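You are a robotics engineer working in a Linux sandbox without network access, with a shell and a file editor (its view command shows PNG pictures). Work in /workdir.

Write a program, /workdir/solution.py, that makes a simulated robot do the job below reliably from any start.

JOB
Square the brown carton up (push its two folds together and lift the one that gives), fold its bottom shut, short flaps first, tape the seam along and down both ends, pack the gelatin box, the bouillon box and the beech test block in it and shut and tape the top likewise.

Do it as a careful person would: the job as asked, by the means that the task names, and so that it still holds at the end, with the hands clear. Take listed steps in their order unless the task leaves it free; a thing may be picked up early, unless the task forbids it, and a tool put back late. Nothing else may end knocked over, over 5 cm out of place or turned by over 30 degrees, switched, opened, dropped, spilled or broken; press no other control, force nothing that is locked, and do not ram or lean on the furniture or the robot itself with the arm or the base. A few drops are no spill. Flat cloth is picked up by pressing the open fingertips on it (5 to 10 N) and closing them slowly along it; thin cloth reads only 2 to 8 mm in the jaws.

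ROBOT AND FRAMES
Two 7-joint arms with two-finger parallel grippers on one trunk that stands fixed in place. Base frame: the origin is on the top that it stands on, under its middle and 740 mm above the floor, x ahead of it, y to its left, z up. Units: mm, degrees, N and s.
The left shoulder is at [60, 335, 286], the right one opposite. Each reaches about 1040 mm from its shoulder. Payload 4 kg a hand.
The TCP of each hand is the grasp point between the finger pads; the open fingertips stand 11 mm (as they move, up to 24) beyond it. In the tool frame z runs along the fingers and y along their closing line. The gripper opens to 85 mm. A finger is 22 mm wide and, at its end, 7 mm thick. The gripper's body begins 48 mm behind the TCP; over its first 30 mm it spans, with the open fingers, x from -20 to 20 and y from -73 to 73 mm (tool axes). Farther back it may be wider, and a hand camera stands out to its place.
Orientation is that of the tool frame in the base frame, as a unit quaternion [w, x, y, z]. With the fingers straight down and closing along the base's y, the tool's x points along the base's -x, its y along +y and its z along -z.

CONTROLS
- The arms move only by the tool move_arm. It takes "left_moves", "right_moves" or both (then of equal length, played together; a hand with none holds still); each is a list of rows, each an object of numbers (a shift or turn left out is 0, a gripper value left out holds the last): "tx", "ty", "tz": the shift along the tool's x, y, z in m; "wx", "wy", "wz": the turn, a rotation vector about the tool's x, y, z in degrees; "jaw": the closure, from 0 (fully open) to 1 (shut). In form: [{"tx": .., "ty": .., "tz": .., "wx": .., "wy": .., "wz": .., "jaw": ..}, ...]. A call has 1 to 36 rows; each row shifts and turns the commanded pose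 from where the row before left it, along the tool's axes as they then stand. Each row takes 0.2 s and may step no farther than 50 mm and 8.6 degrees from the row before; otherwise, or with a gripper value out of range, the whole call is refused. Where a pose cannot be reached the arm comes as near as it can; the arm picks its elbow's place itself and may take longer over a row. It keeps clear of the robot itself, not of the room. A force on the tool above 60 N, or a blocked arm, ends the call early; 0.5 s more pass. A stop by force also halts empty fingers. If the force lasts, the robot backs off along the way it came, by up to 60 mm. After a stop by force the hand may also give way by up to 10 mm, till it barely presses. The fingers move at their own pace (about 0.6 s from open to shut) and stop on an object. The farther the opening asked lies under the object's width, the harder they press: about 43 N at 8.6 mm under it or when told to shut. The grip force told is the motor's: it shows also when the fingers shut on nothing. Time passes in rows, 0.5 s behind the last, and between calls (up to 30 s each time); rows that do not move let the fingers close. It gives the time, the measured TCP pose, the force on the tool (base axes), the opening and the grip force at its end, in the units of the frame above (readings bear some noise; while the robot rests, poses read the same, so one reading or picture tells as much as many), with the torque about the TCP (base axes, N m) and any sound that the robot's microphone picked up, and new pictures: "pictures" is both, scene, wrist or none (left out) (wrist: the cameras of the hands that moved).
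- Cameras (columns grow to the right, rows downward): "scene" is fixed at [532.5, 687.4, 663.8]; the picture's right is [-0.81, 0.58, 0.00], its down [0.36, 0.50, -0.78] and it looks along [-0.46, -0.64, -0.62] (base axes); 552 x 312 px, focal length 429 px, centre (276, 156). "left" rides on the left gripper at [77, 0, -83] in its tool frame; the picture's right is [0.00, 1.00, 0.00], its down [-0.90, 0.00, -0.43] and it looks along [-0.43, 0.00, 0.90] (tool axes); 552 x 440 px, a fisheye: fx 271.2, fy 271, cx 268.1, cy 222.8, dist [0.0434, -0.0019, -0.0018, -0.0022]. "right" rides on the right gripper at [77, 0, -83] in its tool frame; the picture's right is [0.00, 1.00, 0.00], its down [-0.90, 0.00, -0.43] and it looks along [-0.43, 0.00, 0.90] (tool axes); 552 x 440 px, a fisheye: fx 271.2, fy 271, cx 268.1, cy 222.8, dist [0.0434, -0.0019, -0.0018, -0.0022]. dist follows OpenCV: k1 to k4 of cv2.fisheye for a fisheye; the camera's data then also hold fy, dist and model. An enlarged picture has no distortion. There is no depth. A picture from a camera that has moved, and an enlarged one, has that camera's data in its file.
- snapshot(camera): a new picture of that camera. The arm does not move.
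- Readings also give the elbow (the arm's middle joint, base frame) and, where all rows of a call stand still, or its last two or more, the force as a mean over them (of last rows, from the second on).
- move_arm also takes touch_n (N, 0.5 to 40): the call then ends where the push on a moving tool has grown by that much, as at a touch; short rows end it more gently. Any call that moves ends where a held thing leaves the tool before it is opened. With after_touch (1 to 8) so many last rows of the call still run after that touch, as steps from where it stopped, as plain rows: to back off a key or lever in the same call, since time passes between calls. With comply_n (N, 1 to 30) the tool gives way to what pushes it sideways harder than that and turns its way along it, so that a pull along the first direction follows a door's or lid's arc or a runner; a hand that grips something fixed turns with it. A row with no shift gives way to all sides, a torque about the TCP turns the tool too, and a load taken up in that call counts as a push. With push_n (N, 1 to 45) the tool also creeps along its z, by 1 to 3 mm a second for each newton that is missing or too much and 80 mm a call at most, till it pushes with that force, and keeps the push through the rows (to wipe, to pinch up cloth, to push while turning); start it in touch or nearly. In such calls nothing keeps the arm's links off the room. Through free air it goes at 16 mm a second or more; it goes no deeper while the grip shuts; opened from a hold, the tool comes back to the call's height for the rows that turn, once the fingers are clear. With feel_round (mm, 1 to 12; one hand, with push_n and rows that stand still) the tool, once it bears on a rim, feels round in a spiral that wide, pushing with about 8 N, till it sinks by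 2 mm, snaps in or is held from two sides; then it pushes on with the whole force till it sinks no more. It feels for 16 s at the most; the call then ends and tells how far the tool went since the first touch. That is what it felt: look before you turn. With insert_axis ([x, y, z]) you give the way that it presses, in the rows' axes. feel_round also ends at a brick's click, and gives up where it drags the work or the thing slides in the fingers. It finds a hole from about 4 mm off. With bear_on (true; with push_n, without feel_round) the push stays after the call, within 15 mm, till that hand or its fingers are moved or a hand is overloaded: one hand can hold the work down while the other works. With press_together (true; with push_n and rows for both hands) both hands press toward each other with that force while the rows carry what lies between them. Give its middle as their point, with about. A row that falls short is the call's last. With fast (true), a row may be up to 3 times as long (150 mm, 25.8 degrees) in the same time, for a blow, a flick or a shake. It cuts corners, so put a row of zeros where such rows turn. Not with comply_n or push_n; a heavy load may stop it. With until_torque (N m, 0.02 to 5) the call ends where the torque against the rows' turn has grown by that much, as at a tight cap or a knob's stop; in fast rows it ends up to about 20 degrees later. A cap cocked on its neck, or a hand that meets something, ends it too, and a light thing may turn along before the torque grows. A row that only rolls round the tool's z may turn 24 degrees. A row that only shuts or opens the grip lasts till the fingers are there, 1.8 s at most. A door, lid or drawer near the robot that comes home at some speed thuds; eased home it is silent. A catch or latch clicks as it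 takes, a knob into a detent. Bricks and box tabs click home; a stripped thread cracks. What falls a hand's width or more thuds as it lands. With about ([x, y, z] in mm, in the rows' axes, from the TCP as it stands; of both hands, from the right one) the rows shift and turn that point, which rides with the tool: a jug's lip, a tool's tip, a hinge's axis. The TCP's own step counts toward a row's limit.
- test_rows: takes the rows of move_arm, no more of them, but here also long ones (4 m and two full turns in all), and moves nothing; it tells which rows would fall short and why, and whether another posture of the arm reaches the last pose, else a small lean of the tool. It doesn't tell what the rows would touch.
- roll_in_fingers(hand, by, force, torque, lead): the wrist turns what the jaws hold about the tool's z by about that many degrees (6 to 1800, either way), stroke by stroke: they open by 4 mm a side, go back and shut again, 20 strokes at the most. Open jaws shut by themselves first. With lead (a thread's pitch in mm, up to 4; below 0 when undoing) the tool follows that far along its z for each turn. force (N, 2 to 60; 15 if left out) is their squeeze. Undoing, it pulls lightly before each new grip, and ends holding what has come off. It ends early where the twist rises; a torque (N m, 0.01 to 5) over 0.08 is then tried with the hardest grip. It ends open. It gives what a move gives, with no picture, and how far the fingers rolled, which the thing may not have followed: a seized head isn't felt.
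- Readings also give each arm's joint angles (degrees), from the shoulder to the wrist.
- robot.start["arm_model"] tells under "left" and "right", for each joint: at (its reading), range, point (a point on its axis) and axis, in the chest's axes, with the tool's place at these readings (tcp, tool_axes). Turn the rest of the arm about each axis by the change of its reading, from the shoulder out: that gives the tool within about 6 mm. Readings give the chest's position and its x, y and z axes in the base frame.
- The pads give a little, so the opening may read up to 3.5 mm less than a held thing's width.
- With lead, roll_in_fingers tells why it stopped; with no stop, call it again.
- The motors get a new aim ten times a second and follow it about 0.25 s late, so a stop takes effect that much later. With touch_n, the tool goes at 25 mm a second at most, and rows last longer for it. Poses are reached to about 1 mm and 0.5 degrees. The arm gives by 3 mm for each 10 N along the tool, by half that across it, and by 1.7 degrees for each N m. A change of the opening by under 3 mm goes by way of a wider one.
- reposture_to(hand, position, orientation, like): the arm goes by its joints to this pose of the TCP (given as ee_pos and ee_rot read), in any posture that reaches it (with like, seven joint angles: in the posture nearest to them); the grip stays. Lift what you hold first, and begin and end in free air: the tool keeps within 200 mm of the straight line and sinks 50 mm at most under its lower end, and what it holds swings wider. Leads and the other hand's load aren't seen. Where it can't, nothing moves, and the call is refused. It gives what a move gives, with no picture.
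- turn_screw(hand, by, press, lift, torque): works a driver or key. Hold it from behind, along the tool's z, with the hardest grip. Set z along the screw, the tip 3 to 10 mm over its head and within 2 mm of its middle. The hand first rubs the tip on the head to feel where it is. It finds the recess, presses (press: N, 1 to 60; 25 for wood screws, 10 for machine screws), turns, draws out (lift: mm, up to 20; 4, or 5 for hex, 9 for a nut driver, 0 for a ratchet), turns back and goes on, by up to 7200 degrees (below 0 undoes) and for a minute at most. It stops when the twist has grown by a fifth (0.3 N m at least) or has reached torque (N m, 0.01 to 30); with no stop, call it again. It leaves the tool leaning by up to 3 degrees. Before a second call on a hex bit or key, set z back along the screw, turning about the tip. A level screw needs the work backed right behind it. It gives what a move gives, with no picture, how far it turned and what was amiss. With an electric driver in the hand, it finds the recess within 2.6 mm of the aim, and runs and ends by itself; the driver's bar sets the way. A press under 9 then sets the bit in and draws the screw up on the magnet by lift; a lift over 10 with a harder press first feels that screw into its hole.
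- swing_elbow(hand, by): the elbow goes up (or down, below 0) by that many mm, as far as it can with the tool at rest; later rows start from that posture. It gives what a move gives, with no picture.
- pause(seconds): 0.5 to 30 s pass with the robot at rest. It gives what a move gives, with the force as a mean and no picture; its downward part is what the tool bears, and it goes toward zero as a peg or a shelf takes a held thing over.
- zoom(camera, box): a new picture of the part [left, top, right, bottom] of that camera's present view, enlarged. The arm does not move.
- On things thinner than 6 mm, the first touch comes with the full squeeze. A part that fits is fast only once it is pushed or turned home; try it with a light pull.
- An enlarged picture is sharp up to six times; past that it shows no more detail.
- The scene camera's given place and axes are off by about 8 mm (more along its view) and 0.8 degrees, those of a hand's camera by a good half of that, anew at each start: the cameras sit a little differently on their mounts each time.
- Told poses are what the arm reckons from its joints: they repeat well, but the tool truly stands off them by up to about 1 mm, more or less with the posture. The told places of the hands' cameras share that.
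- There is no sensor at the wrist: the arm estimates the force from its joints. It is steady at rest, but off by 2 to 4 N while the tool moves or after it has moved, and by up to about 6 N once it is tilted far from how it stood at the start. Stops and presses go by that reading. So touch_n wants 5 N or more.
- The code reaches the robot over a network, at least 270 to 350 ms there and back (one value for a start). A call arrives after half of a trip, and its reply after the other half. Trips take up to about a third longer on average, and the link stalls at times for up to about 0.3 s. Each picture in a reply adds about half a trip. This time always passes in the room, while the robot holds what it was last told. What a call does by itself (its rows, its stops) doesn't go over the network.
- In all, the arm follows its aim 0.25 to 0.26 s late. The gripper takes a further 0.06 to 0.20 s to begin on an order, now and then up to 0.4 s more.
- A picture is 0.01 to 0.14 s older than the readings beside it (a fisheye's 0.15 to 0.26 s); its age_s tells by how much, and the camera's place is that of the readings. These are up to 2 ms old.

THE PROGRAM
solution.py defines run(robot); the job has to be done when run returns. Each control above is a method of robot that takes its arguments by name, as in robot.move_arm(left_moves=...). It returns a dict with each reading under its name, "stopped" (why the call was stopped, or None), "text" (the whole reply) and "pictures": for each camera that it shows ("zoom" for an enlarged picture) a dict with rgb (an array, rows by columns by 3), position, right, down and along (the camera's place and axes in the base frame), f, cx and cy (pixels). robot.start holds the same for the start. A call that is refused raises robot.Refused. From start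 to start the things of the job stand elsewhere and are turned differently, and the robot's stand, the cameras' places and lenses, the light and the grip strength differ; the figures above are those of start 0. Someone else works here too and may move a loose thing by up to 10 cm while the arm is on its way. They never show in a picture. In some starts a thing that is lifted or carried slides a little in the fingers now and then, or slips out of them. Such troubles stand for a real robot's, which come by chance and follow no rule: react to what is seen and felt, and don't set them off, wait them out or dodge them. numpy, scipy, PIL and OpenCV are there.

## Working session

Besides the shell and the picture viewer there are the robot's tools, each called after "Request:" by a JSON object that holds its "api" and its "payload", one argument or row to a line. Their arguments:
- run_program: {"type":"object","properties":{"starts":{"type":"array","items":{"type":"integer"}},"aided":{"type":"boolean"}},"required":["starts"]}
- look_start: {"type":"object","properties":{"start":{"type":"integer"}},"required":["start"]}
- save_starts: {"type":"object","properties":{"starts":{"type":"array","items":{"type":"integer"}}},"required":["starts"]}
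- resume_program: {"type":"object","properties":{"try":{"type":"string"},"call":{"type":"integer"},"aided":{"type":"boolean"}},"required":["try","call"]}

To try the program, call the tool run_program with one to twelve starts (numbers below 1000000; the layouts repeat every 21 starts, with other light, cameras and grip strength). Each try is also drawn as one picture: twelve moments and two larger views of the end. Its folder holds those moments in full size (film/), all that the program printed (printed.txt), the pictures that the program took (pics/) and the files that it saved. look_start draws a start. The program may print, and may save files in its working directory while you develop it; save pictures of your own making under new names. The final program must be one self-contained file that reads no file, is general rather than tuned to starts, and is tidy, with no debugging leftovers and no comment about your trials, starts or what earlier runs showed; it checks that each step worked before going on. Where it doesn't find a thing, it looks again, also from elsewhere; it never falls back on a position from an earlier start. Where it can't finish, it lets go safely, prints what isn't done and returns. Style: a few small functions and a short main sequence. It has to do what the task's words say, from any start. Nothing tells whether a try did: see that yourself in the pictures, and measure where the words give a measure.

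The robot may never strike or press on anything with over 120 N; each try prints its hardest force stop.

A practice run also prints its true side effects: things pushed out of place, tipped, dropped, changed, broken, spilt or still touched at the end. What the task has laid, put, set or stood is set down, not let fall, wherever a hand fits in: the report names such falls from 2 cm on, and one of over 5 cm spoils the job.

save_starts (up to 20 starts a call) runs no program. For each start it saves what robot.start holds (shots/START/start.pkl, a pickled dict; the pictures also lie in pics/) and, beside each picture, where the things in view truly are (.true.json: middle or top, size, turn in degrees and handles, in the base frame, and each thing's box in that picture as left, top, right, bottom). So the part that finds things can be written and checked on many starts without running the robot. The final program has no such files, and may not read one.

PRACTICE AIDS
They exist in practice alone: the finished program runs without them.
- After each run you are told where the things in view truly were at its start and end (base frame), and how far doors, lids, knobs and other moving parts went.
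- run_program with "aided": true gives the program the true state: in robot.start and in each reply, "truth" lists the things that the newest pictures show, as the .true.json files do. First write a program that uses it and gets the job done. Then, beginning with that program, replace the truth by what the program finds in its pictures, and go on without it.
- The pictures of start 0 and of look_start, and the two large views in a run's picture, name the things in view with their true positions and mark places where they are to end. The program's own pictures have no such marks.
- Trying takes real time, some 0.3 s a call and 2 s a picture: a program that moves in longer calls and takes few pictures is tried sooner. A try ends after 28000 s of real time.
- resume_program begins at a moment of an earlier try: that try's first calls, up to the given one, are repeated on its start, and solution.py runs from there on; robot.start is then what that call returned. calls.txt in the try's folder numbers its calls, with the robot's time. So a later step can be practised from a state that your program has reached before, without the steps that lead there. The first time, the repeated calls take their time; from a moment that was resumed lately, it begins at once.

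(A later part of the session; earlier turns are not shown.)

```bash
cd /workdir; ls runs; cat dev/steps.py; cat dev/lib.py; for r in 024 025 027; do echo "=== $r"; ls runs/$r*; sed -n '/^def run/,$p' runs/$r*/solution.py | head -120; done
```

```text
002_start1
003_start12
004_start12
005_start12
006_start0
007_start0
008_start16
009_start12
010_start2
011_start2
012_start2
013_start2
014_start2
015_start2
016_start2
017_start2
018_start2
019_start12
020_start12
021_start12
022_start12
023_start2
024_start0
025_start0
026_start0
027_start0
028_start0
029_start0
030_start0
031_start0
032_start0
033_start0
034_start0
035_start1
035_start11
035_start12
035_start14
035_start15
035_start16
035_start19
035_start2
035_start3
035_start5
035_start6
035_start9
from plan import *
def side(P,out,f,lean,depth,fw):
    z=-Z*cos(lean)-out*sin(lean);R=axes(z,x=out)
    R=axes(z*cos(fw)-f*sin(fw),x=R[:,0])
    return pose(P-R@[-11,0,22-depth],R)
def on_flap(hinge,inward,a,r,R,thick=4):
    n=-inward*cos(a)+Z*sin(a)
    return corner_at(hinge+r*(Z*cos(a)+inward*sin(a))+thick*n,R,-n)
import numpy as np, cv2, time, pickle
from scipy.spatial.transform import Rotation as Rot, Slerp
np.set_printoptions(precision=1, suppress=True, linewidth=170)
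X,Y,Z=np.eye(3)
def unit(v):
    v=np.asarray(v,float); return v/np.linalg.norm(v)
def turn(axis,deg): return Rot.from_rotvec(unit(axis)*np.radians(deg)).as_matrix()
def pose(p,R=np.eye(3)):
    T=np.eye(4);T[:3,:3]=R;T[:3,3]=p;return T
def axes(z,y=None,x=None):
    z=unit(z)
    if y is None: y=np.cross(z,x)
    x=unit(np.cross(y,z)); return np.column_stack([x,np.cross(z,x),z])
def shifted(T,d):
    T=T.copy();T[:3,3]+=d;return T
def about(T,point,axis,deg):
    R=turn(axis,deg);point=np.asarray(point,float);return pose(point-R@point,R)@T
def quat(R):
    q=Rot.from_matrix(R).as_quat();return [float(q[3]),*map(float,q[:3])]
def unquat(q): return Rot.from_quat([*q[1:],q[0]]).as_matrix()
def heading(d): return np.array([np.cos(np.radians(d)),np.sin(np.radians(d)),0])
inv=np.linalg.inv
class Kin:
    def __init__(s,m,chest):
        s.at=np.array(m['at']);s.rng=np.array(m['range']);s.pt=np.array(m['point'])+chest
        s.ax=np.array([unit(a) for a in m['axis']]);s.T0=pose(np.array(m['tcp'])+chest,Rot.from_matrix(np.array(m['tool_axes']).T).as_matrix())
        s.K=np.array([np.cross(np.eye(3),a) for a in s.ax]);s.K2=s.K@s.K
    def fk(s,q):
        d=np.radians(np.asarray(q)-s.at)[:,None,None];Rs=np.eye(3)+np.sin(d)*s.K+(1-np.cos(d))*s.K2
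        R=np.eye(3);t=np.zeros(3);P=np.empty((7,3));A=np.empty((7,3))
        for i in range(7):
            P[i]=R@s.pt[i]+t;A[i]=R@s.ax[i]
            R=R@Rs[i];t=P[i]-R@s.pt[i]
        return pose(t,R)@s.T0,P,A
    def ik(s,T,q,n=60):
        q=np.array(q,float)
        for _ in range(n):
            F,P,A=s.fk(q)
            e=np.r_[T[:3,3]-F[:3,3],200*Rot.from_matrix(T[:3,:3]@F[:3,:3].T).as_rotvec()]
            ne=np.linalg.norm(e)
            if ne<0.3: break
            J=np.vstack([np.cross(A,F[:3,3]-P).T,200*A.T])
            e*=min(1,120/ne)
            free=np.ones(7)
            for k in range(2):
                Jf=J*free
                dq=np.degrees(Jf.T@np.linalg.solve(Jf@Jf.T+100*np.eye(6),e))
                bad=(q+dq<s.rng[:,0])|(q+dq>s.rng[:,1])
                if not bad.any(): break
                if k==0: q=np.where(bad,np.clip(q+dq,s.rng[:,0],s.rng[:,1]),q);free=1.0*~bad
            q=np.clip(q+dq,s.rng[:,0],s.rng[:,1])
        return q,ne
def project(cam,P):
    d=np.asarray(P,float)-np.array(cam['position']);x=d@cam['right'];y=d@cam['down'];z=d@cam['along']
    if cam.get('model')=='fisheye':
        r=np.hypot(x,y)+1e-9;t=np.arctan2(r,z);k=cam['dist']
        s=t*(1+k[0]*t**2+k[1]*t**4+k[2]*t**6+k[3]*t**8)/r
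    else: s=1/np.maximum(z,1e-6)
    return np.stack([cam['cx']+cam['f']*x*s,cam['cy']+cam.get('fy',cam['f'])*y*s],-1)
def ray(cam,uv):
    uv=np.asarray(uv,float);x=(uv[...,0]-cam['cx'])/cam['f'];y=(uv[...,1]-cam['cy'])/cam.get('fy',cam['f'])
    z=np.ones_like(x)
    if cam.get('model')=='fisheye':
        r=np.hypot(x,y)+1e-9;t=r.copy();k=cam['dist']
        for _ in range(10): t=r/(1+k[0]*t**2+k[1]*t**4+k[2]*t**6+k[3]*t**8)
        x,y,z=x*np.sin(t)/r,y*np.sin(t)/r,np.cos(t)
    d=x[...,None]*np.array(cam['right'])+y[...,None]*np.array(cam['down'])+z[...,None]*np.array(cam['along'])
    return d/np.linalg.norm(d,axis=-1,keepdims=True)
def on_level(cam,uv,z):
    d=ray(cam,uv);p=np.array(cam['position']);return p+d*((z-p[2])/d[...,2])[...,None]
def between(A,B,u):
    w=Rot.from_matrix(A[:3,:3].T@B[:3,:3]).as_rotvec()
    return pose(A[:3,3]+(B[:3,3]-A[:3,3])*u,A[:3,:3]@Rot.from_rotvec(w*u).as_matrix())
def gap(A,B): return np.linalg.norm(A[:3,3]-B[:3,3]),np.degrees(Rot.from_matrix(A[:3,:3].T@B[:3,:3]).magnitude())
class Rig:
    def __init__(s,robot,prev=None):
        s.log=[];s.r=robot;s.last=robot.start
        d=pickle.load(open('/workdir/shots/0/start.pkl','rb'))
        s.kin={h:Kin(d['arm_model'][h],np.array(d['chest position'])) for h in('left','right')}
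        if 'left_ee_pos' not in s.last: s.last=robot.pause(seconds=0.5)
        s.aim={h:s.at(h) for h in('left','right')}
        if prev:
            import glob
            s.log=[a for a in pickle.load(open(glob.glob(f'/workdir/runs/{prev}*/aims.pkl')[0],'rb')) if a[0]['clock']<=s.last['clock']+0.01]
            s.aim=dict(s.log[-1][1])
    def note(s):
        s.log.append(({k:v for k,v in s.last.items() if k not in('pictures','truth')},dict(s.aim)))
        if s.r.__class__.__name__!='Dry': pickle.dump(s.log,open('aims.pkl','wb'))
    def at(s,h): return pose(s.last[h+'_ee_pos'],unquat(s.last[h+'_ee_rot']))
    def q(s,h): return np.array(s.last[h+'_joint angles'])
    def force(s,h): return np.array(s.last[h+'_ft_force'])
    def show(s,tag='',hands=('left','right')):
        r=s.last
        extra=[l for l in r['text'].split('\n') if not l.startswith(('left_','right_','chest','clock','pictures')) and 'joints allow' not in l]
        for h in hands:
            print(f"{tag} t={r['clock']:.0f} {h[0]} p={np.array(r[h+'_ee_pos'])} err={s.at(h)[:3,3]-s.aim[h][:3,3]},{gap(s.at(h),s.aim[h])[1]:.1f} F={s.force(h)} w={r[h+'_grip_width']} q={s.q(h).round().astype(int)}",*extra)
    def rows(s,paths,step=40,deg=8,jaw=None):
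        cur={h:s.aim[h] for h in paths};out={h:[] for h in paths};ends={h:[] for h in paths}
        n=max(len(p) for p in paths.values())
        for i in range(n):
            tg={h:p[min(i,len(p)-1)] for h,p in paths.items()}
            k=max(1,*[int(np.ceil(max(gap(cur[h],tg[h])[0]/step,gap(cur[h],tg[h])[1]/deg)-1e-6)) for h in paths])
            for h in paths:
                prev=cur[h]
                for j in range(k):
                    T=between(cur[h],tg[h],(j+1)/k);D=inv(prev)@T;prev=T
                    v=np.r_[D[:3,3]/1000,np.degrees(Rot.from_matrix(D[:3,:3]).as_rotvec())]
                    row=dict(zip(('tx','ty','tz','wx','wy','wz'),map(float,v)))
                    if jaw and h in jaw: row['jaw']=float(jaw[h])
                    out[h].append(row);ends[h].append(T)
                cur[h]=tg[h]
        return out,ends
    def go(s,left=None,right=None,step=40,deg=8,jaw=None,tag='go',**kw):
        paths={h:([p] if isinstance(p,np.ndarray) else list(p)) for h,p in(('left',left),('right',right)) if p is not None}
        if jaw is not None and not isinstance(jaw,dict): jaw={h:jaw for h in paths}
        rows,ends=s.rows(paths,step,deg,jaw);n=len(next(iter(rows.values())))
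        for i in range(0,n,36):
            s.last=s.r.move_arm(**{h+'_moves':rows[h][i:i+36] for h in paths},**kw)
            for h in paths: s.aim[h]=ends[h][min(i+35,n-1)]
            if s.last['stopped'] or 'out of reach' in s.last['text']: break
        if tag: s.show(tag,paths)
        if s.last['stopped'] or 'out of reach' in s.last['text']:
            for h in paths: s.aim[h]=s.at(h)
        s.note()
        return s.last
    def test(s,left=None,right=None):
        paths={h:([p] if isinstance(p,np.ndarray) else list(p)) for h,p in(('left',left),('right',right)) if p is not None}
        rows,_=s.rows(paths,1000,170)
        return s.r.test_rows(**{h+'_moves':rows[h] for h in paths})
    def grip(s,h,jaw,tag='grip'):
        s.last=s.r.move_arm(**{h+'_moves':[{'jaw':float(jaw)}]});s.note();s.show(tag,[h]);return s.last
    def jump(s,h,T,like=None,tag='jump'):
        kw={} if like is None else {'like':[float(a) for a in like]}
        s.last=s.r.reposture_to(hand=h,position=[float(a) for a in T[:3,3]],orientation=quat(T[:3,:3]),**kw)
        s.aim[h]=T.copy()
        s.note()
        if tag: s.show(tag,[h])
    def wait(s,t=0.5,tag='wait'):
        s.last=s.r.pause(seconds=t)
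        if tag: s.show(tag)
    def snap(s,cam='scene',brief=True):
        r=s.r.snapshot(camera=cam);s.truth={t['name'].replace('brown carton','c').strip():t for t in r.get('truth') or []}
        if brief: print('   truth:',' '.join(f"{''.join(w[0] for w in n.split()[1:]) if 'now' in t else n}:"+(f"{t['now']:g}" if 'now' in t else f"{t['centre']} yaw{t['yaw']} tilt{t.get('tilt')}") for n,t in sorted(s.truth.items(),key=lambda a:a[0].split()[::-1]) if n.startswith('c') and 'inside' not in n and 'leaflet' not in n))
        return r['pictures'][cam]
    def zoom(s,cam,pic,P,half):
        u,v=project(pic,P);H,W=pic['rgb'].shape[:2];hv=half*H/W
        u=np.clip(u,half,W-half);v=np.clip(v,hv,H-hv)
        return s.r.zoom(camera=cam,box=[int(u-half),int(v-hv),int(u+half),int(v+hv)])['pictures']['zoom']
CAM=pose([77,0,-83],np.column_stack([[0,1,0],[-0.9026,0,-0.4305],[-0.4305,0,0.9026]]))
def view(eye,target,up):
    """tool pose that puts the hand camera at eye looking at target, picture-up toward up"""
    R=axes(np.array(target,float)-eye,y=-np.array(up,float))
    return pose(eye,R)@inv(CAM)
def follow(kin,q,path,step=40,deg=10):
    qs=[];prev=path[0]
    for T in path:
        d,a=gap(prev,T);k=max(1,int(np.ceil(max(d/step,a/deg))))
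        for j in range(k):
            q,e=kin.ik(between(prev,T,(j+1)/k),q,60 if not qs else 10)
            if e>1: return None
            qs.append(q)
        prev=T
    return np.array(qs)
def posture(g,h,path,n=40,seed=0,verbose=False):
    kin=g.kin[h];rs=np.random.RandomState(seed);best=None
    q0=g.q(h)
    for i in range(n):
        q=q0 if i==0 else rs.uniform(kin.rng[:,0],kin.rng[:,1])*0.8
        qs=follow(kin,q,path)
        if qs is None: continue
        m=np.minimum(qs-kin.rng[:,0],kin.rng[:,1]-qs).min(0)
        el=min(kin.fk(a)[1][3,2] for a in qs[::3])
        sc=np.minimum(m,25).sum()+min(el,550)*0.15-np.abs(qs[0]-q0).max()*0.1
        if best is None or sc>best[0]: best=(sc,qs[0],m,el)
    print('posture',h,best)
    return best[1]
def save(g,name='state'):
    if not g.r.__class__.__name__=='Dry': pickle.dump({k:v for k,v in g.last.items() if k!='pictures'},open(name+'.pkl','wb'))
TIPS=np.array([[a,b,23.7] for a in(11,-11) for b in(5,-5)])
def corner_at(P,R,d):
    c=TIPS@R.T;return pose(P-c[np.argmax(c@d)],R)
def lowest(T): return (TIPS@T[:3,:3].T+T[:3,3])[:,2].min()
def rad(a): return np.radians(a)
def sin(a): return np.sin(np.radians(a))
def cos(a): return np.cos(np.radians(a))
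=== 024
aims.pkl
calls.txt
film
film.png
pics
printed.txt
solution.py
def run(robot):
    g=Rig(robot);t0=time.time();W=World(g);W.leaflet([-250,160],90)
    c0=np.array([142,80,0.]);c=np.array([205,-10,0.]);e=Y;f=X
    g.go(left=g.aim['left'],right=g.aim['right'],jaw={'left':1,'right':0},tag=None)
    D=lambda c,z:pose(c+75*e+z*Z,axes(-Z,x=-e))
    W.reach('right',[D(c0,100),D(c0,20),D(c,20)])
    g.go(right=D(c0,30),tag=None);g.go(right=D(c0,10),step=2,touch_n=6);z=g.aim['right'][2,3]
    g.go(right=D(c0,z-1));g.go(right=D(c,z-1),step=10);g.go(right=D(c,80),tag=None);g.snap('right')
    t=g.truth.get('c')
    if t: c=np.array([*t['centre'][:2],0]);e=heading(t['yaw']);f=heading(t['yaw']-90)
    if np.hypot(c[0]-205,c[1]+10)>20: return
    g.go(right=D(c,100),jaw=1,tag=None)
    L=lambda a,p:side(c-(110+4*sin(a)-p)*e+(5+max(0,a-50)/5)*(Z-e*max(0,-cos(a)/sin(a))),-e,f,max(0,a-50)*0.7,0,32+max(0,a-50)*0.25)
    fold=lambda a:c+110*e+150*(cos(a)*e+sin(a)*Z)+4*Z+4*(sin(a)*e-cos(a)*Z)
    R=lambda a,p:side(fold(a)-(p-14*max(0,-cos(a)/sin(a)))*e,e,f,min(a/4,10),min(3+a/4,14),32)
    R0=side(c+257*e+8.4*Z,e,f,1,3.6,32)
    W.reach('right',[shifted(L(1,-12),80*Z),L(1,0),L(85,0)],other=False)
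    W.reach('left',[shifted(R0,80*Z+15*e),R0,R(45,0),R(90,0),R(130,0)])
    g.go(right=L(1,-12),left=shifted(R0,15*e),step=20,tag=None)
    g.go(right=L(1,12),left=shifted(R0,-12*e),step=3)
    g.go(left=[shifted(R0,22*Z-12*e),shifted(R0,44*Z-17*e)],step=3);g.snap('left')
    g.go(right=L(20,3),left=R(20,3),step=3,tag=None)
    def arc(a0,a1,p0,p1):
        A=list(zip(np.linspace(a0,a1,10),np.linspace(p0,p1,10)))
        g.go(right=[L(*a) for a in A],left=[R(*a) for a in A]);g.snap('left')
    arc(20,55,3,0)
    arc(55,85,0,0)
    g.go(left=[R(a,0) for a in np.linspace(85,22,12)],tag=None);g.snap('left')
    Rp=axes(-Z*cos(55)-f*sin(55),x=Z);pin=corner_at(c-20*e+108*f+4*Z,Rp,-Z)
    g.go(right=[shifted(g.aim['right'],80*Z),shifted(g.aim['right'],80*Z+150*f)],tag=None)
    W.loose['c']=(pose(c+60*e+45*Z),np.array([127,175,45.]))
    W.reach('right',[shifted(pin,60*f+50*Z),pin])
    g.go(right=[shifted(pin,8*Z)],step=15,tag=None);g.go(right=shifted(pin,-7*Z),step=3);g.snap('right')
    Rr=R(90,0)[:3,:3]
    def R2(a):
        n=sin(a)*e-cos(a)*Z
        return corner_at(c+110*e+132*(cos(a)*e+sin(a)*Z)+4*Z+4*n,Rr,-n)
    g.go(left=[R(a,0) for a in np.linspace(22,88,12)]);g.snap('right')
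    a0=95
    for a1 in (120,140,160):
        g.go(left=[R2(a) for a in np.linspace(95,a1,12)]);g.snap('right')
        g.go(left=[R2(a) for a in np.linspace(a1,95,8)]+[R(a,-2) for a in np.linspace(88,35,8)],tag=None);g.snap('right')
        if a1<160: g.go(left=[R(a,0) for a in np.linspace(35,88,8)],tag=None)
    print(time.time()-t0)
=== 025
aims.pkl
calls.txt
film
film.png
pics
printed.txt
solution.py
def run(robot):
    g=Rig(robot,'024');t0=time.time();W=World(g);W.leaflet([-250,160],90)
    W.fixed.append((pose([0,1220,0]),np.array([2000,500,2000.])))
    c=np.array([197,-4,0.]);e=heading(92);f=heading(2)
    g.go(right=shifted(g.aim['right'],60*f+50*Z),left=shifted(g.aim['left'],60*f+60*Z),jaw=0.42,tag=None)
    W.loose['c']=(pose(c+12*e+77*Z),np.array([127,125,78.]))
    W.loose['i']=(pose([160,-220,18]),np.array([140,60,18.]))
    P=c-28*f+102*Z
    def hand(s,gap,lean):
        R=axes(-s*e*cos(lean)-f*sin(lean),x=f)
        return pose(P+s*(110+gap)*e-R@[11,0,20.5]+11*f,R)
    def carry(u):
        Q=np.array([215,-4,98.]);R=turn(Z,-2*u)@turn(e,-90*u)
        return pose(P+(Q-P)*u+(42*Z+60*X)*sin(180*u)**0.5,R)@pose(-P)
    U=[0.01,0.03]+list(np.linspace(0.08,0.92,12))+[0.97,0.99,0.999]
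    path={h:[carry(u)@hand(s,-4,12*(1-u)) for u in U] for h,s in(('left',1),('right',-1))}
    W.reach('left',[hand(1,50,12)]+path['left'])
    W.reach('right',[shifted(hand(-1,30,25),30*Z),hand(-1,30,12)]+path['right'])
    g.go(left=hand(1,25,12),right=hand(-1,10,12),tag=None)
    g.go(left=hand(1,-4,12),right=hand(-1,-4,12),step=4);g.snap('left')
    g.go(left=path['left'][:8],right=path['right'][:8]);g.snap('left');g.snap('scene')
    g.go(left=path['left'][8:],right=path['right'][8:]);g.snap('left')
    g.go(left=shifted(g.aim['left'],35*Y),right=shifted(g.aim['right'],-35*Y),step=5);g.snap('left');g.snap('scene')
    print(time.time()-t0)
=== 027
aims.pkl
calls.txt
film
film.png
pics
printed.txt
solution.py
def run(robot):
    g=Rig(robot,'025');t0=time.time();W=World(g);W.leaflet([-250,160],90)
    C=np.array([242.5,-4.5,0])
    g.go(left=[shifted(g.aim['left'],30*Y),shifted(g.aim['left'],40*Y+120*X+100*Z)],right=[shifted(g.aim['right'],-30*Y+10*Z),shifted(g.aim['right'],-120*Y+120*X+100*Z)],tag=None)
    g.go(left=g.aim['left'],right=g.aim['right'],jaw=0.7,tag=None)
    W.loose['c']=(pose(C+126*Z),np.array([80,115,126.]))
    F=lambda s,a:on_flap(C+s*110*Y+173*Z,-s*Y,a,55,axes(-Z*cos(12)-s*Y*sin(12),x=s*Y))
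    W.reach('left',[shifted(F(1,0),20*Y),F(1,90),F(1,135)])
    W.reach('right',[shifted(F(-1,0),-20*Y),F(-1,90),F(-1,135)])
    def both(A,**kw): g.go(left=[F(1,a) for a in A],right=[F(-1,a) for a in A],**kw)
    a0=0
    for a1 in (15,45,90,110,130,145):
        both(np.linspace(a0,a1,12),**({'touch_n':14} if a1>90 else {}));g.snap('left');st=g.last['stopped']
        a0=max(0,a1-70)
        both(np.linspace(a1 if not st else 100,a0,8),tag=None);g.snap('left')
        if st: break
    g.snap('scene')
    print(time.time()-t0)
```

```bash
cd /workdir; for r in 029 030 031 032 034; do echo "=== $r"; sed -n '/^def run/,$p' runs/$r*/solution.py | head -120; done; sed -n '/def gun_frame/,$p' dev/plan.py; grep -n "GUN_BALLS\|ROLLER" dev/plan.py
```

```text
=== 029
def run(robot):
    g=Rig(robot,'027');t0=time.time();W=World(g);W.leaflet([-250,160],90)
    W.fixed.append((pose([0,1260,0]),np.array([2000,500,2000.])))
    C0=np.array([243.5,-5,0]);C=np.array([228,-72,0.])
    F=lambda s,a:on_flap(C0+s*110*Y+173*Z,-s*Y,a,55,axes(-Z*cos(12)-s*Y*sin(12),x=s*Y))
    def both(A,**kw): g.go(left=[F(1,a) for a in A],right=[F(-1,a) for a in A],**kw)
    both(np.linspace(80,140,8),tag=None);both(np.linspace(140,168,8),touch_n=15);g.snap('left')
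    both(np.linspace(150,75,8),tag=None);g.snap('left')
    g.go(left=shifted(g.aim['left'],130*Z),right=shifted(g.aim['right'],100*Z),tag=None)
    g.go(left=shifted(g.aim['left'],[80,150,0]),tag=None)
    W.loose['c']=(pose(C0+126*Z),np.array([80,115,126.]))
    T=pose(C0+76.5*heading(2)+240*Z,axes(-Z,x=heading(92)))
    path=[shifted(about(T,C0,Z,-a),(C-C0)*max(0,a-62)/30+min(1,3*sin(a*180/92))*3*Z) for a in np.linspace(0,92,10)]
    W.reach('right',[shifted(T,50*Z)]+path)
    g.go(right=T,tag=None);g.grip('right',1);g.go(right=path,deg=5,tag=None);g.go(right=path[-1],jaw=0.5,tag=None)
    g.go(right=shifted(path[-1],60*Z),tag=None);g.go(left=g.aim['left'],jaw=0.5,tag=None);g.snap('right')
    W.loose['c']=(pose(C+126*Z),np.array([115,80,126.]))
    F=lambda s,a:on_flap(C+s*75*Y+177*Z,-s*Y,a,50,axes(-Z*cos(20)-s*Y*sin(20),x=s*Y),thick=1)
    W.reach('right',[shifted(F(-1,0),-20*Y),F(-1,90)])
    W.reach('left',[shifted(F(1,0),20*Y),F(1,90)])
    def both(A,**kw): g.go(left=[F(1,a) for a in A],right=[F(-1,a) for a in A],**kw)
    for a0,a1 in((0,50),(50,91)):
        both(np.linspace(a0,a1,6),touch_n=15);g.snap('left')
        if g.last['stopped']: return
    both(np.linspace(91,20,8),tag=None);g.snap('left');g.snap('scene')
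    g.go(left=shifted(g.aim['left'],60*Z),right=shifted(g.aim['right'],60*Z),jaw={'left':0.35,'right':0.25},tag=None)
    G=gun_frame({'centre':[98,501,29.],'yaw':-170});H=gun_grip(45);T=G@H
    W.loose['gun']=(G@pose([89,18,0]),np.array([155,63,30.]))
    W.reach('left',[shifted(T,80*Z),T,shifted(T,100*Z+150*X)])
    g.go(left=T,step=15,tag=None);g.grip('left',1)
    g.go(left=[shifted(T,20*Z),shifted(T,100*Z+150*X)],step=15,tag=None)
    hold=lambda z:corner_at(C+70*X+(181+z-4)*Z,axes(-Z*cos(35)-X*sin(35),x=X),-Z)@pose([0,5,0])
    W.reach('right',[hold(70),hold(0)])
    g.go(right=hold(10),step=8);g.snap('right');g.go(right=hold(-5),step=3);g.snap('right');g.snap('scene')
    print(time.time()-t0)
=== 030
def run(robot):
    g=Rig(robot,'029');t0=time.time();W=World(g);W.leaflet([-250,160],90)
    W.fixed.append((pose([0,1260,0]),np.array([2000,500,2000.])))
    C=np.array([229.5,-72,0.]);Ht=180;d=X
    W.loose['c']=(pose(C+90*Z),np.array([115,80,90.]))
    H=gun_grip(45);W.load['left']=moved(inv(H),GUN_BALLS)
    t=lambda s,z,tilt:roller_pose(C+s*d+(Ht+z)*Z,d,tilt)@inv(ROLLER)@H
    g.go(right=shifted(g.aim['right'],-4*Z),step=2)
    W.reach('left',[t(-150,-55,-22),t(-126,-55,-22),t(-126,12,-22),t(0,12,-22),t(126,12,20),t(126,-78,20),t(126,-78,-10)],other=False)
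    def look():
        g.snap('right');print(g.last['left_ft_torque'],g.truth.get('red tape gun'),(g.at('left')@inv(H)@[89.2,18.4,0,1]))
    look()
    g.go(left=t(-132,-55,-22),step=3)
    g.go(left=t(-120,-55,-22),step=3);look();g.snap('left')
    g.go(left=t(-120,-25,-22),step=4)
    g.go(left=t(-120,3,-22),step=4);g.snap('left')
    g.go(left=[t(-117,9,-22),t(-110,12,-22),t(-80,12,-22)],step=3);look()
    g.go(left=t(-10,12,-22),step=5);look();g.snap('left');g.snap('scene')
    print(time.time()-t0)
=== 031
def run(robot):
    g=Rig(robot,'030');t0=time.time();W=World(g);W.leaflet([-250,160],90)
    W.fixed.append((pose([0,1260,0]),np.array([2000,500,2000.])))
    C=np.array([229.5,-72,0.]);Ht=180;d=X
    W.loose['c']=(pose(C+90*Z),np.array([115,80,90.]))
    H=gun_grip(45);W.load['left']=moved(inv(H),GUN_BALLS)
    t=lambda s,z,tilt:roller_pose(C+s*d+(Ht+z)*Z,d,tilt)@inv(ROLLER)@H
    def look():
        g.snap('right');print(g.last['left_ft_torque'],(g.truth.get('red tape gun') or {}).get('centre'),(g.at('left')@inv(H)@[89.2,18.4,0,1]))
    g.go(left=t(-120,-55,-22),step=3)
    g.go(left=t(-113,-55,-22),step=3);look()
    g.go(left=t(-113,-45,-22),step=3)
    g.go(left=t(-113,-25,-22),step=4)
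    g.go(left=t(-113,-2,-22),step=4);g.snap('left')
    g.go(left=[t(-113,6,-22),t(-110,11,-22),t(-80,11,-22)],step=3);look()
    g.go(left=t(10,11,-22),step=5);look()
    g.go(right=shifted(g.aim['right'],30*Z+10*X),step=3);look()
    o=heading(-55)
    hold=lambda z:corner_at(C-55*Y+(180+z)*Z,axes(-Z*cos(45)-o*sin(45),x=o),-Z)@pose([0,5,0])
    g.go(right=[shifted(g.aim['right'],30*Z-60*Y+30*X),shifted(hold(40),30*o),hold(12)],jaw=0.8)
    g.go(right=hold(-7),step=3);look()
    g.go(left=[t(60,11,0),t(105,11,20)],step=5,deg=3);look()
    g.go(left=[t(110,11,20),t(113,6,20),t(113,-2,20),t(113,-30,20)],step=3);look()
    g.go(left=t(113,-78,20),step=4);look();g.snap('scene')
    for a in(10,0,-10):
        g.go(left=t(113,-78,a),deg=2)
    look();g.snap('scene')
    g.go(left=t(150,-78,-10),step=4,touch_n=15);look();g.snap('scene')
    print(time.time()-t0)
=== 032
def run(robot):
    g=Rig(robot,'031');t0=time.time();W=World(g);W.leaflet([-250,160],90)
    W.fixed.append((pose([0,1260,0]),np.array([2000,500,2000.])))
    C=np.array([230,-71.5,0.]);Ht=179.5;d=X
    W.loose['c']=(pose(C+90*Z),np.array([115,80,90.]))
    H=gun_grip(45);W.load['left']=moved(inv(H),GUN_BALLS)
    def t(s,z,tilt,F=0*Z):
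        P=C+s*d+(Ht+z)*Z;T=roller_pose(P,d,tilt)@inv(ROLLER)@H;u=unit(P-T[:3,3])
        return shifted(T,1.65*F-1.2*u*(u@F))
    def look():
        g.snap('right');R=g.at('left')@inv(H)@ROLLER
        print(g.last['left_ft_torque'],(g.truth.get('red tape gun') or {}).get('centre'),(g.at('left')@inv(H)@[89.2,18.4,0,1]),'roller',R[:3,3]-C-Ht*Z,np.degrees(np.arcsin(R[:3,1]@d)).round(1))
    g.go(left=[t(20,12.5,-22,-8*Z),t(110,12.5,15,-8*Z)],step=8,deg=3);look()
    g.go(left=[t(114+13.5*sin(a),13.5*cos(a),15) for a in (0,30,60,90)]+[t(127.5,-6,15)],step=4);look()
    g.go(left=t(126.5,-8,15,-8*d),step=4);look()
    g.go(left=t(126.5,-40,15,-8*d),step=4)
    g.go(left=t(126.5,-72,15,-8*d),step=4);look();g.snap('scene')
    for a in(10,5,0,-5,-10):
        g.go(left=t(max(126.5,114+13.8*cos(a)-24*sin(a)),-72,a,-8*d),deg=2);look()
        if 'snap' in g.last['text'] or g.last['left_grip_width']>23.5: break
    g.snap('scene')
    g.go(left=t(140,-72,a),step=4);look();g.snap('scene')
    g.go(left=t(170,-72,a),step=4);look();g.snap('scene');g.snap('left')
    print(time.time()-t0)
=== 034
def run(robot):
    g=Rig(robot,'032');t0=time.time();W=World(g);W.leaflet([-250,160],90)
    W.fixed.append((pose([0,1260,0]),np.array([2000,500,2000.])))
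    C=np.array([229,-71.5,0.]);Ht=179.5;d=X
    W.loose['c']=(pose(C+90*Z),np.array([115,80,90.]))
    H=gun_grip(45);W.load['left']=moved(inv(H),GUN_BALLS)
    def t(s,z,tilt,F=0*Z):
        P=C+s*d+(Ht+z)*Z;T=roller_pose(P,d,tilt)@inv(ROLLER)@H;u=unit(P-T[:3,3])
        return shifted(T,1.65*F-1.2*u*(u@F))
    def where():
        R=g.at('left')@inv(H)@ROLLER
        print(g.last['left_ft_torque'],'roller',R[:3,3]-C-Ht*Z,np.degrees(np.arcsin(R[:3,1]@d)).round(1));return 'snap' in g.last['text']
    g.go(left=t(126.5,-52,15,-8*d),step=4);cut=where()
    for a in(8,2,-4,-10,-16,-22,-28):
        g.go(left=t(max(126.5,114+13.8*cos(a)-24*sin(a)),-52,a,-7*d),deg=3);cut=where()
        if cut or g.last['left_grip_width']>23.5 or np.linalg.norm(g.force('left'))>16: break
    g.snap('right')
    for s in range(150,290,12):
        g.go(left=t(s,-52,a),step=6)
        if where() or (cut and s>170): break
    P=C+140*X+135*Z
    T=shifted(g.aim['right'],40*Z)
    g.go(right=T,step=5,tag=None);g.go(right=T,jaw=0,tag=None)
    W.reach('right',view(P+[70,-210,50],P+[0,0,40],-Z));p=g.snap('right',False);g.zoom('right',p,P,130)
    print(time.time()-t0)
def gun_frame(t):
    R=turn(Z,t['yaw']);return pose(np.array(t['centre'])-R@[89.2,18.4,0],R)
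def gun_grip(lean,u=30):
    R=axes([sin(lean),0,-cos(lean)],x=[cos(lean),0,sin(lean)]);return pose(np.array([u,0,0])-R[:,2]*3,R)
def roller_pose(P,draw,tilt):
    """roller frame: drawn along draw, tilted forward by tilt"""
    b=Z*cos(tilt)+draw*sin(tilt);a=-draw*cos(tilt)+Z*sin(tilt);return pose(P,np.column_stack([a,b,np.cross(a,b)]))
88:GUN_BALLS=np.array([[u,0,0,20] for u in(-50,-25,0,25,50)]+[[123+30*cos(a),26+30*sin(a),0,30] for a in range(0,360,45)]+[[195,-15,0,28],[222,-30,0,28]],float)
89:ROLLER=pose([228.3,-34.1,0],turn(Z,53))   # x: blade side, y: up, z: axle
```

```bash
cd /workdir; cut -c1-220 runs/024_start0/printed.txt | grep -v "^posture" | head -70; cat shots/0/pics/*scene*.true.json | head -c 3500
```

```text
travel 4 hops 13s t=14 r p=[142.3 154.3  99.7] err=[ 0.3 -0.7 -0.3],0.0 F=[ 0.5  1.3 -1.2] w=85.3 q=[  57   44  -38   93 -148  -54  -17]
go t=18 r p=[141.6 155.   23.7] err=[-0.4  0.  13.7],0.0 F=[0.3 1.5 0.4] w=85.3 q=[  60   51  -34   96 -142  -45  -22] stopped in row 6 (right hand): the force on the tool changed by as much as was asked; the commanded p
go t=19 r p=[141.8 155.   23.7] err=[-0.2  0.   1. ],0.2 F=[-0.9  2.4  1.5] w=85.3 q=[  60   51  -34   96 -142  -45  -22]
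go t=22 r p=[204.9  64.5  23.1] err=[-0.1 -0.5  0.4],0.2 F=[-0.3  3.5  1.6] w=85.3 q=[  47   46  -34  111 -138  -36  -18]
   truth: c:[198.0, -1.0, 2.0] yaw91.0 tilt0 bbf:0 fbf:0.1 lbf:0 rbf:-0 btf:0 ftf:0 ltf:0 bw:178 lw:2 rw:2
travel 2 hops 9s t=34 r p=[ 212.  -133.7  103.5] err=[ 0.   0.1 -0.2],0.3 F=[ 3.   0.6 -2.2] w=0.0 q=[  38   32    8  120  -22   59 -102]
travel 1 hops 10s t=44 l p=[203.  282.6 104.1] err=[0.2 0.2 0.3],0.4 F=[ 0.  -0.4 -1.1] w=0.0 q=[-129  -48 -109  130  -34   72  -42]
go t=48 l p=[204.  267.3  23.7] err=[ 0.7 11.9 -0.1],2.1 F=[-1.6 29.8 -0.7] w=0.0 q=[-131  -59 -120  131  -48   65  -39]
go t=48 r p=[ 209.8 -122.9   23.9] err=[ -1.8 -13.1   0.2],1.8 F=[  4.1 -30.7   6.2] w=0.0 q=[ 39  44   6 119 -26  49 -99]
go t=52 l p=[203.6 260.2  69.3] err=[0.2 9.8 1.5],1.6 F=[-0.4 25.3  5.6] w=0.0 q=[-127  -52 -114  130  -40   70  -45]
   truth: c:[197.0, -2.0, 2.0] yaw90.0 tilt0 bbf:0 fbf:0.1 lbf:0 rbf:-0 btf:0 ftf:0 ltf:0 rtf:-0 bw:160.1 lw:19.9 rw:19.9
go t=58 l p=[198.2 210.8 130.1] err=[-0.4  0.4  0.8],0.3 F=[-0.5  4.3  0.2] w=0.0 q=[-123  -41 -111  128  -37   79  -48]
go t=58 r p=[ 212.  -126.3   23.3] err=[-0.2 -0.2 -0.4],0.4 F=[ 1.3 -2.3  0.2] w=0.0 q=[ 34  44   4 121 -29  47 -92]
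   truth: c:[197.0, -3.0, 3.0] yaw92.0 tilt0 bbf:0 fbf:0.1 lbf:0 rbf:-0 btf:0 ftf:0 ltf:0 rtf:-0 bw:125.7 lw:54.3 rw:54.3
go t=61 l p=[198.8 138.3 158.2] err=[-1.   0.2  0.3],0.3 F=[-1.6  2.  -0.5] w=0.0 q=[-110  -39 -110  122  -41   86  -62]
go t=61 r p=[ 215.1 -132.5   23.8] err=[ 0.5 -0.9  1.2],0.1 F=[ 2.6 -3.7  3.2] w=0.0 q=[ 12  52  -6 120 -32  50 -67]
   truth: c:[194.0, -3.0, 13.0] yaw93.0 tilt2 bbf:0.1 fbf:0.1 lbf:0 rbf:-0 btf:0 ftf:0 ltf:0 rtf:-0 bw:97.3 lw:82.7 rw:82.7
   truth: c:[197.0, -3.0, 2.0] yaw91.0 tilt0 bbf:0.1 fbf:0.2 lbf:0 rbf:-0 btf:0 ftf:0.1 ltf:0 rtf:-0 bw:150.5 lw:29.6 rw:29.5
travel 2 hops 13s t=80 r p=[379.5 -23.3  76.6] err=[-0.  -0.5 -0. ],0.2 F=[ 2.9  1.6 -1.1] w=0.0 q=[ 15  75 -38  54   3 102 138]
go t=84 r p=[319.8 -24.   25.6] err=[ 0.3 -0.1  6. ],0.4 F=[ 3.6 -1.5 13.7] w=0.0 q=[ 14  76 -38  68   4  88 137]
   truth: c:[197.0, -3.0, 2.0] yaw91.0 tilt0 bbf:0.1 fbf:-0 lbf:0 rbf:-0 btf:0 ftf:0.1 ltf:0 rtf:-0 bw:150.5 lw:29.5 rw:29.5
go t=88 l p=[198.5 130.5 159.3] err=[-1.4  0.2  0.8],0.3 F=[ 0.8  2.1 -1.1] w=0.0 q=[-109  -39 -110  122  -42   86  -64]
   truth: c:[197.0, -3.0, 2.0] yaw91.0 tilt0 bbf:0.1 fbf:-0.1 lbf:0 rbf:-0 btf:0 ftf:0.1 ltf:0 rtf:-0 bw:92.3 lw:87.7 rw:87.7
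go t=92 l p=[204.9  61.6 141.7] err=[-0.3  0.2  0.9],0.2 F=[-0.8  0.6 -0.3] w=0.0 q=[-105  -44 -115  116  -50   88  -72]
   truth: c:[197.0, -3.0, 2.0] yaw91.0 tilt0 bbf:0.1 fbf:-0 lbf:0 rbf:-0 btf:0 ftf:0.1 ltf:0 rtf:-0 bw:61.6 lw:118.4 rw:118.4
   truth: c:[197.0, -3.0, 2.0] yaw91.0 tilt0 bbf:0.1 fbf:-0.1 lbf:0 rbf:-0 btf:0 ftf:0.1 ltf:0 rtf:-0 bw:121 lw:59 rw:59
go t=102 l p=[204.6  29.  117.9] err=[-1.3  3.6  5.5],0.3 F=[-2.6 13.2 14.2] w=0.0 q=[-104  -48 -118  113  -55   88  -73]
   truth: c:[197.0, -4.0, 2.0] yaw92.0 tilt0 bbf:0.1 fbf:-0 lbf:0 rbf:-0 btf:0 ftf:0.1 ltf:0 rtf:-0 bw:45 lw:135 rw:135
   truth: c:[197.0, -4.0, 2.0] yaw92.0 tilt0 bbf:0.1 fbf:-0 lbf:0 rbf:-0 btf:0 ftf:0.1 ltf:0 rtf:-0 bw:98.9 lw:81.1 rw:81.1
go t=113 l p=[204.2  21.  116. ] err=[-2.1 19.7 42.6],2.0 F=[-0.8 -0.5  2.5] w=0.0 q=[-105  -50 -118  111  -56   90  -73] stops so far: 1, the hardest at 78 N stopped in row 12 (left hand): the force on the tool passed i
   truth: c:[198.0, -15.0, 2.0] yaw94.0 tilt0 bbf:0.1 fbf:-0 lbf:0 rbf:-0 btf:0 ftf:0.1 ltf:0 rtf:-0 bw:45 lw:135 rw:135
   truth: c:[199.0, -33.0, 2.0] yaw95.0 tilt0 bbf:0.1 fbf:-0 lbf:0 rbf:-0 btf:0 ftf:0.2 ltf:1.3 rtf:-0 bw:47.7 lw:132.3 rw:132.3
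255.6956126689911
{"time_s": 0.0, "things": [{"name": "brown carton", "centre": [142.0, 80.0, 2.0], "size": [220.0, 101.0, 4.0], "yaw": 90.0, "tilt": 0, "foot_top_z": [0.0, 4.0]}, {"name": "gelatin box", "centre": [57.0, -193.0, 15.0], "size": [85.0, 54.0, 30.0], "yaw": -5.0, "tilt": 0, "foot_top_z": [0.0, 30.0], "box": [209, 101, 246, 127]}, {"name": "brown carton inside", "top": [187.0, 80.0, 79.0], "size": [208.0, 138.0], "yaw": 90.0}, {"name": "bouillon box", "centre": [163.0, -244.0, 16.0], "size": [75.0, 46.0, 32.0], "yaw": 6.0, "tilt": 0, "foot_top_z": [0.0, 32.0], "box": [167, 104, 201, 131]}, {"name": "beech test block", "centre": [262.0, -197.0, 18.0], "size": [60.0, 40.0, 35.0], "yaw": 138.0, "tilt": 0, "foot_top_z": [0.0, 35.0], "box": [142, 127, 171, 148]}, {"name": "brown carton front bottom flap", "centre": [231.0, 80.0, 2.0], "handles": [[261.0, 44.0, 2.0]], "moves": "turns", "axis": [0.0, -1.0, 0.0], "pivot": [193.0, 80.0, 2.0], "now": 0.0, "shut_open": [90.0, 0.0], "box": [185, 178, 246, 238]}, {"name": "brown carton back bottom flap", "centre": [231.0, 230.0, 11.0], "handles": [[261.0, 266.0, 11.0]], "moves": "turns", "axis": [0.0, 1.0, 0.0], "pivot": [193.0, 230.0, 11.0], "now": 0.0, "shut_open": [90.0, 0.0], "box": [217, 200, 310, 288]}, {"name": "brown carton left bottom flap", "centre": [227.0, 45.0, 8.0], "handles": [[257.0, 69.0, 9.0]], "moves": "turns", "axis": [0.0, 1.0, 0.03], "pivot": [189.0, 45.0, 8.0], "now": 0.0, "shut_open": [90.0, 0.0], "box": [187, 165, 248, 213]}, {"name": "brown carton right bottom flap", "centre": [227.0, 265.0, 4.0], "handles": [[257.0, 241.0, 4.0]], "moves": "turns", "axis": [0.0, -1.0, -0.03], "pivot": [189.0, 265.0, 4.0], "now": -0.0, "shut_open": [90.0, 0.0], "box": [279, 268, 311, 289]}]}
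```

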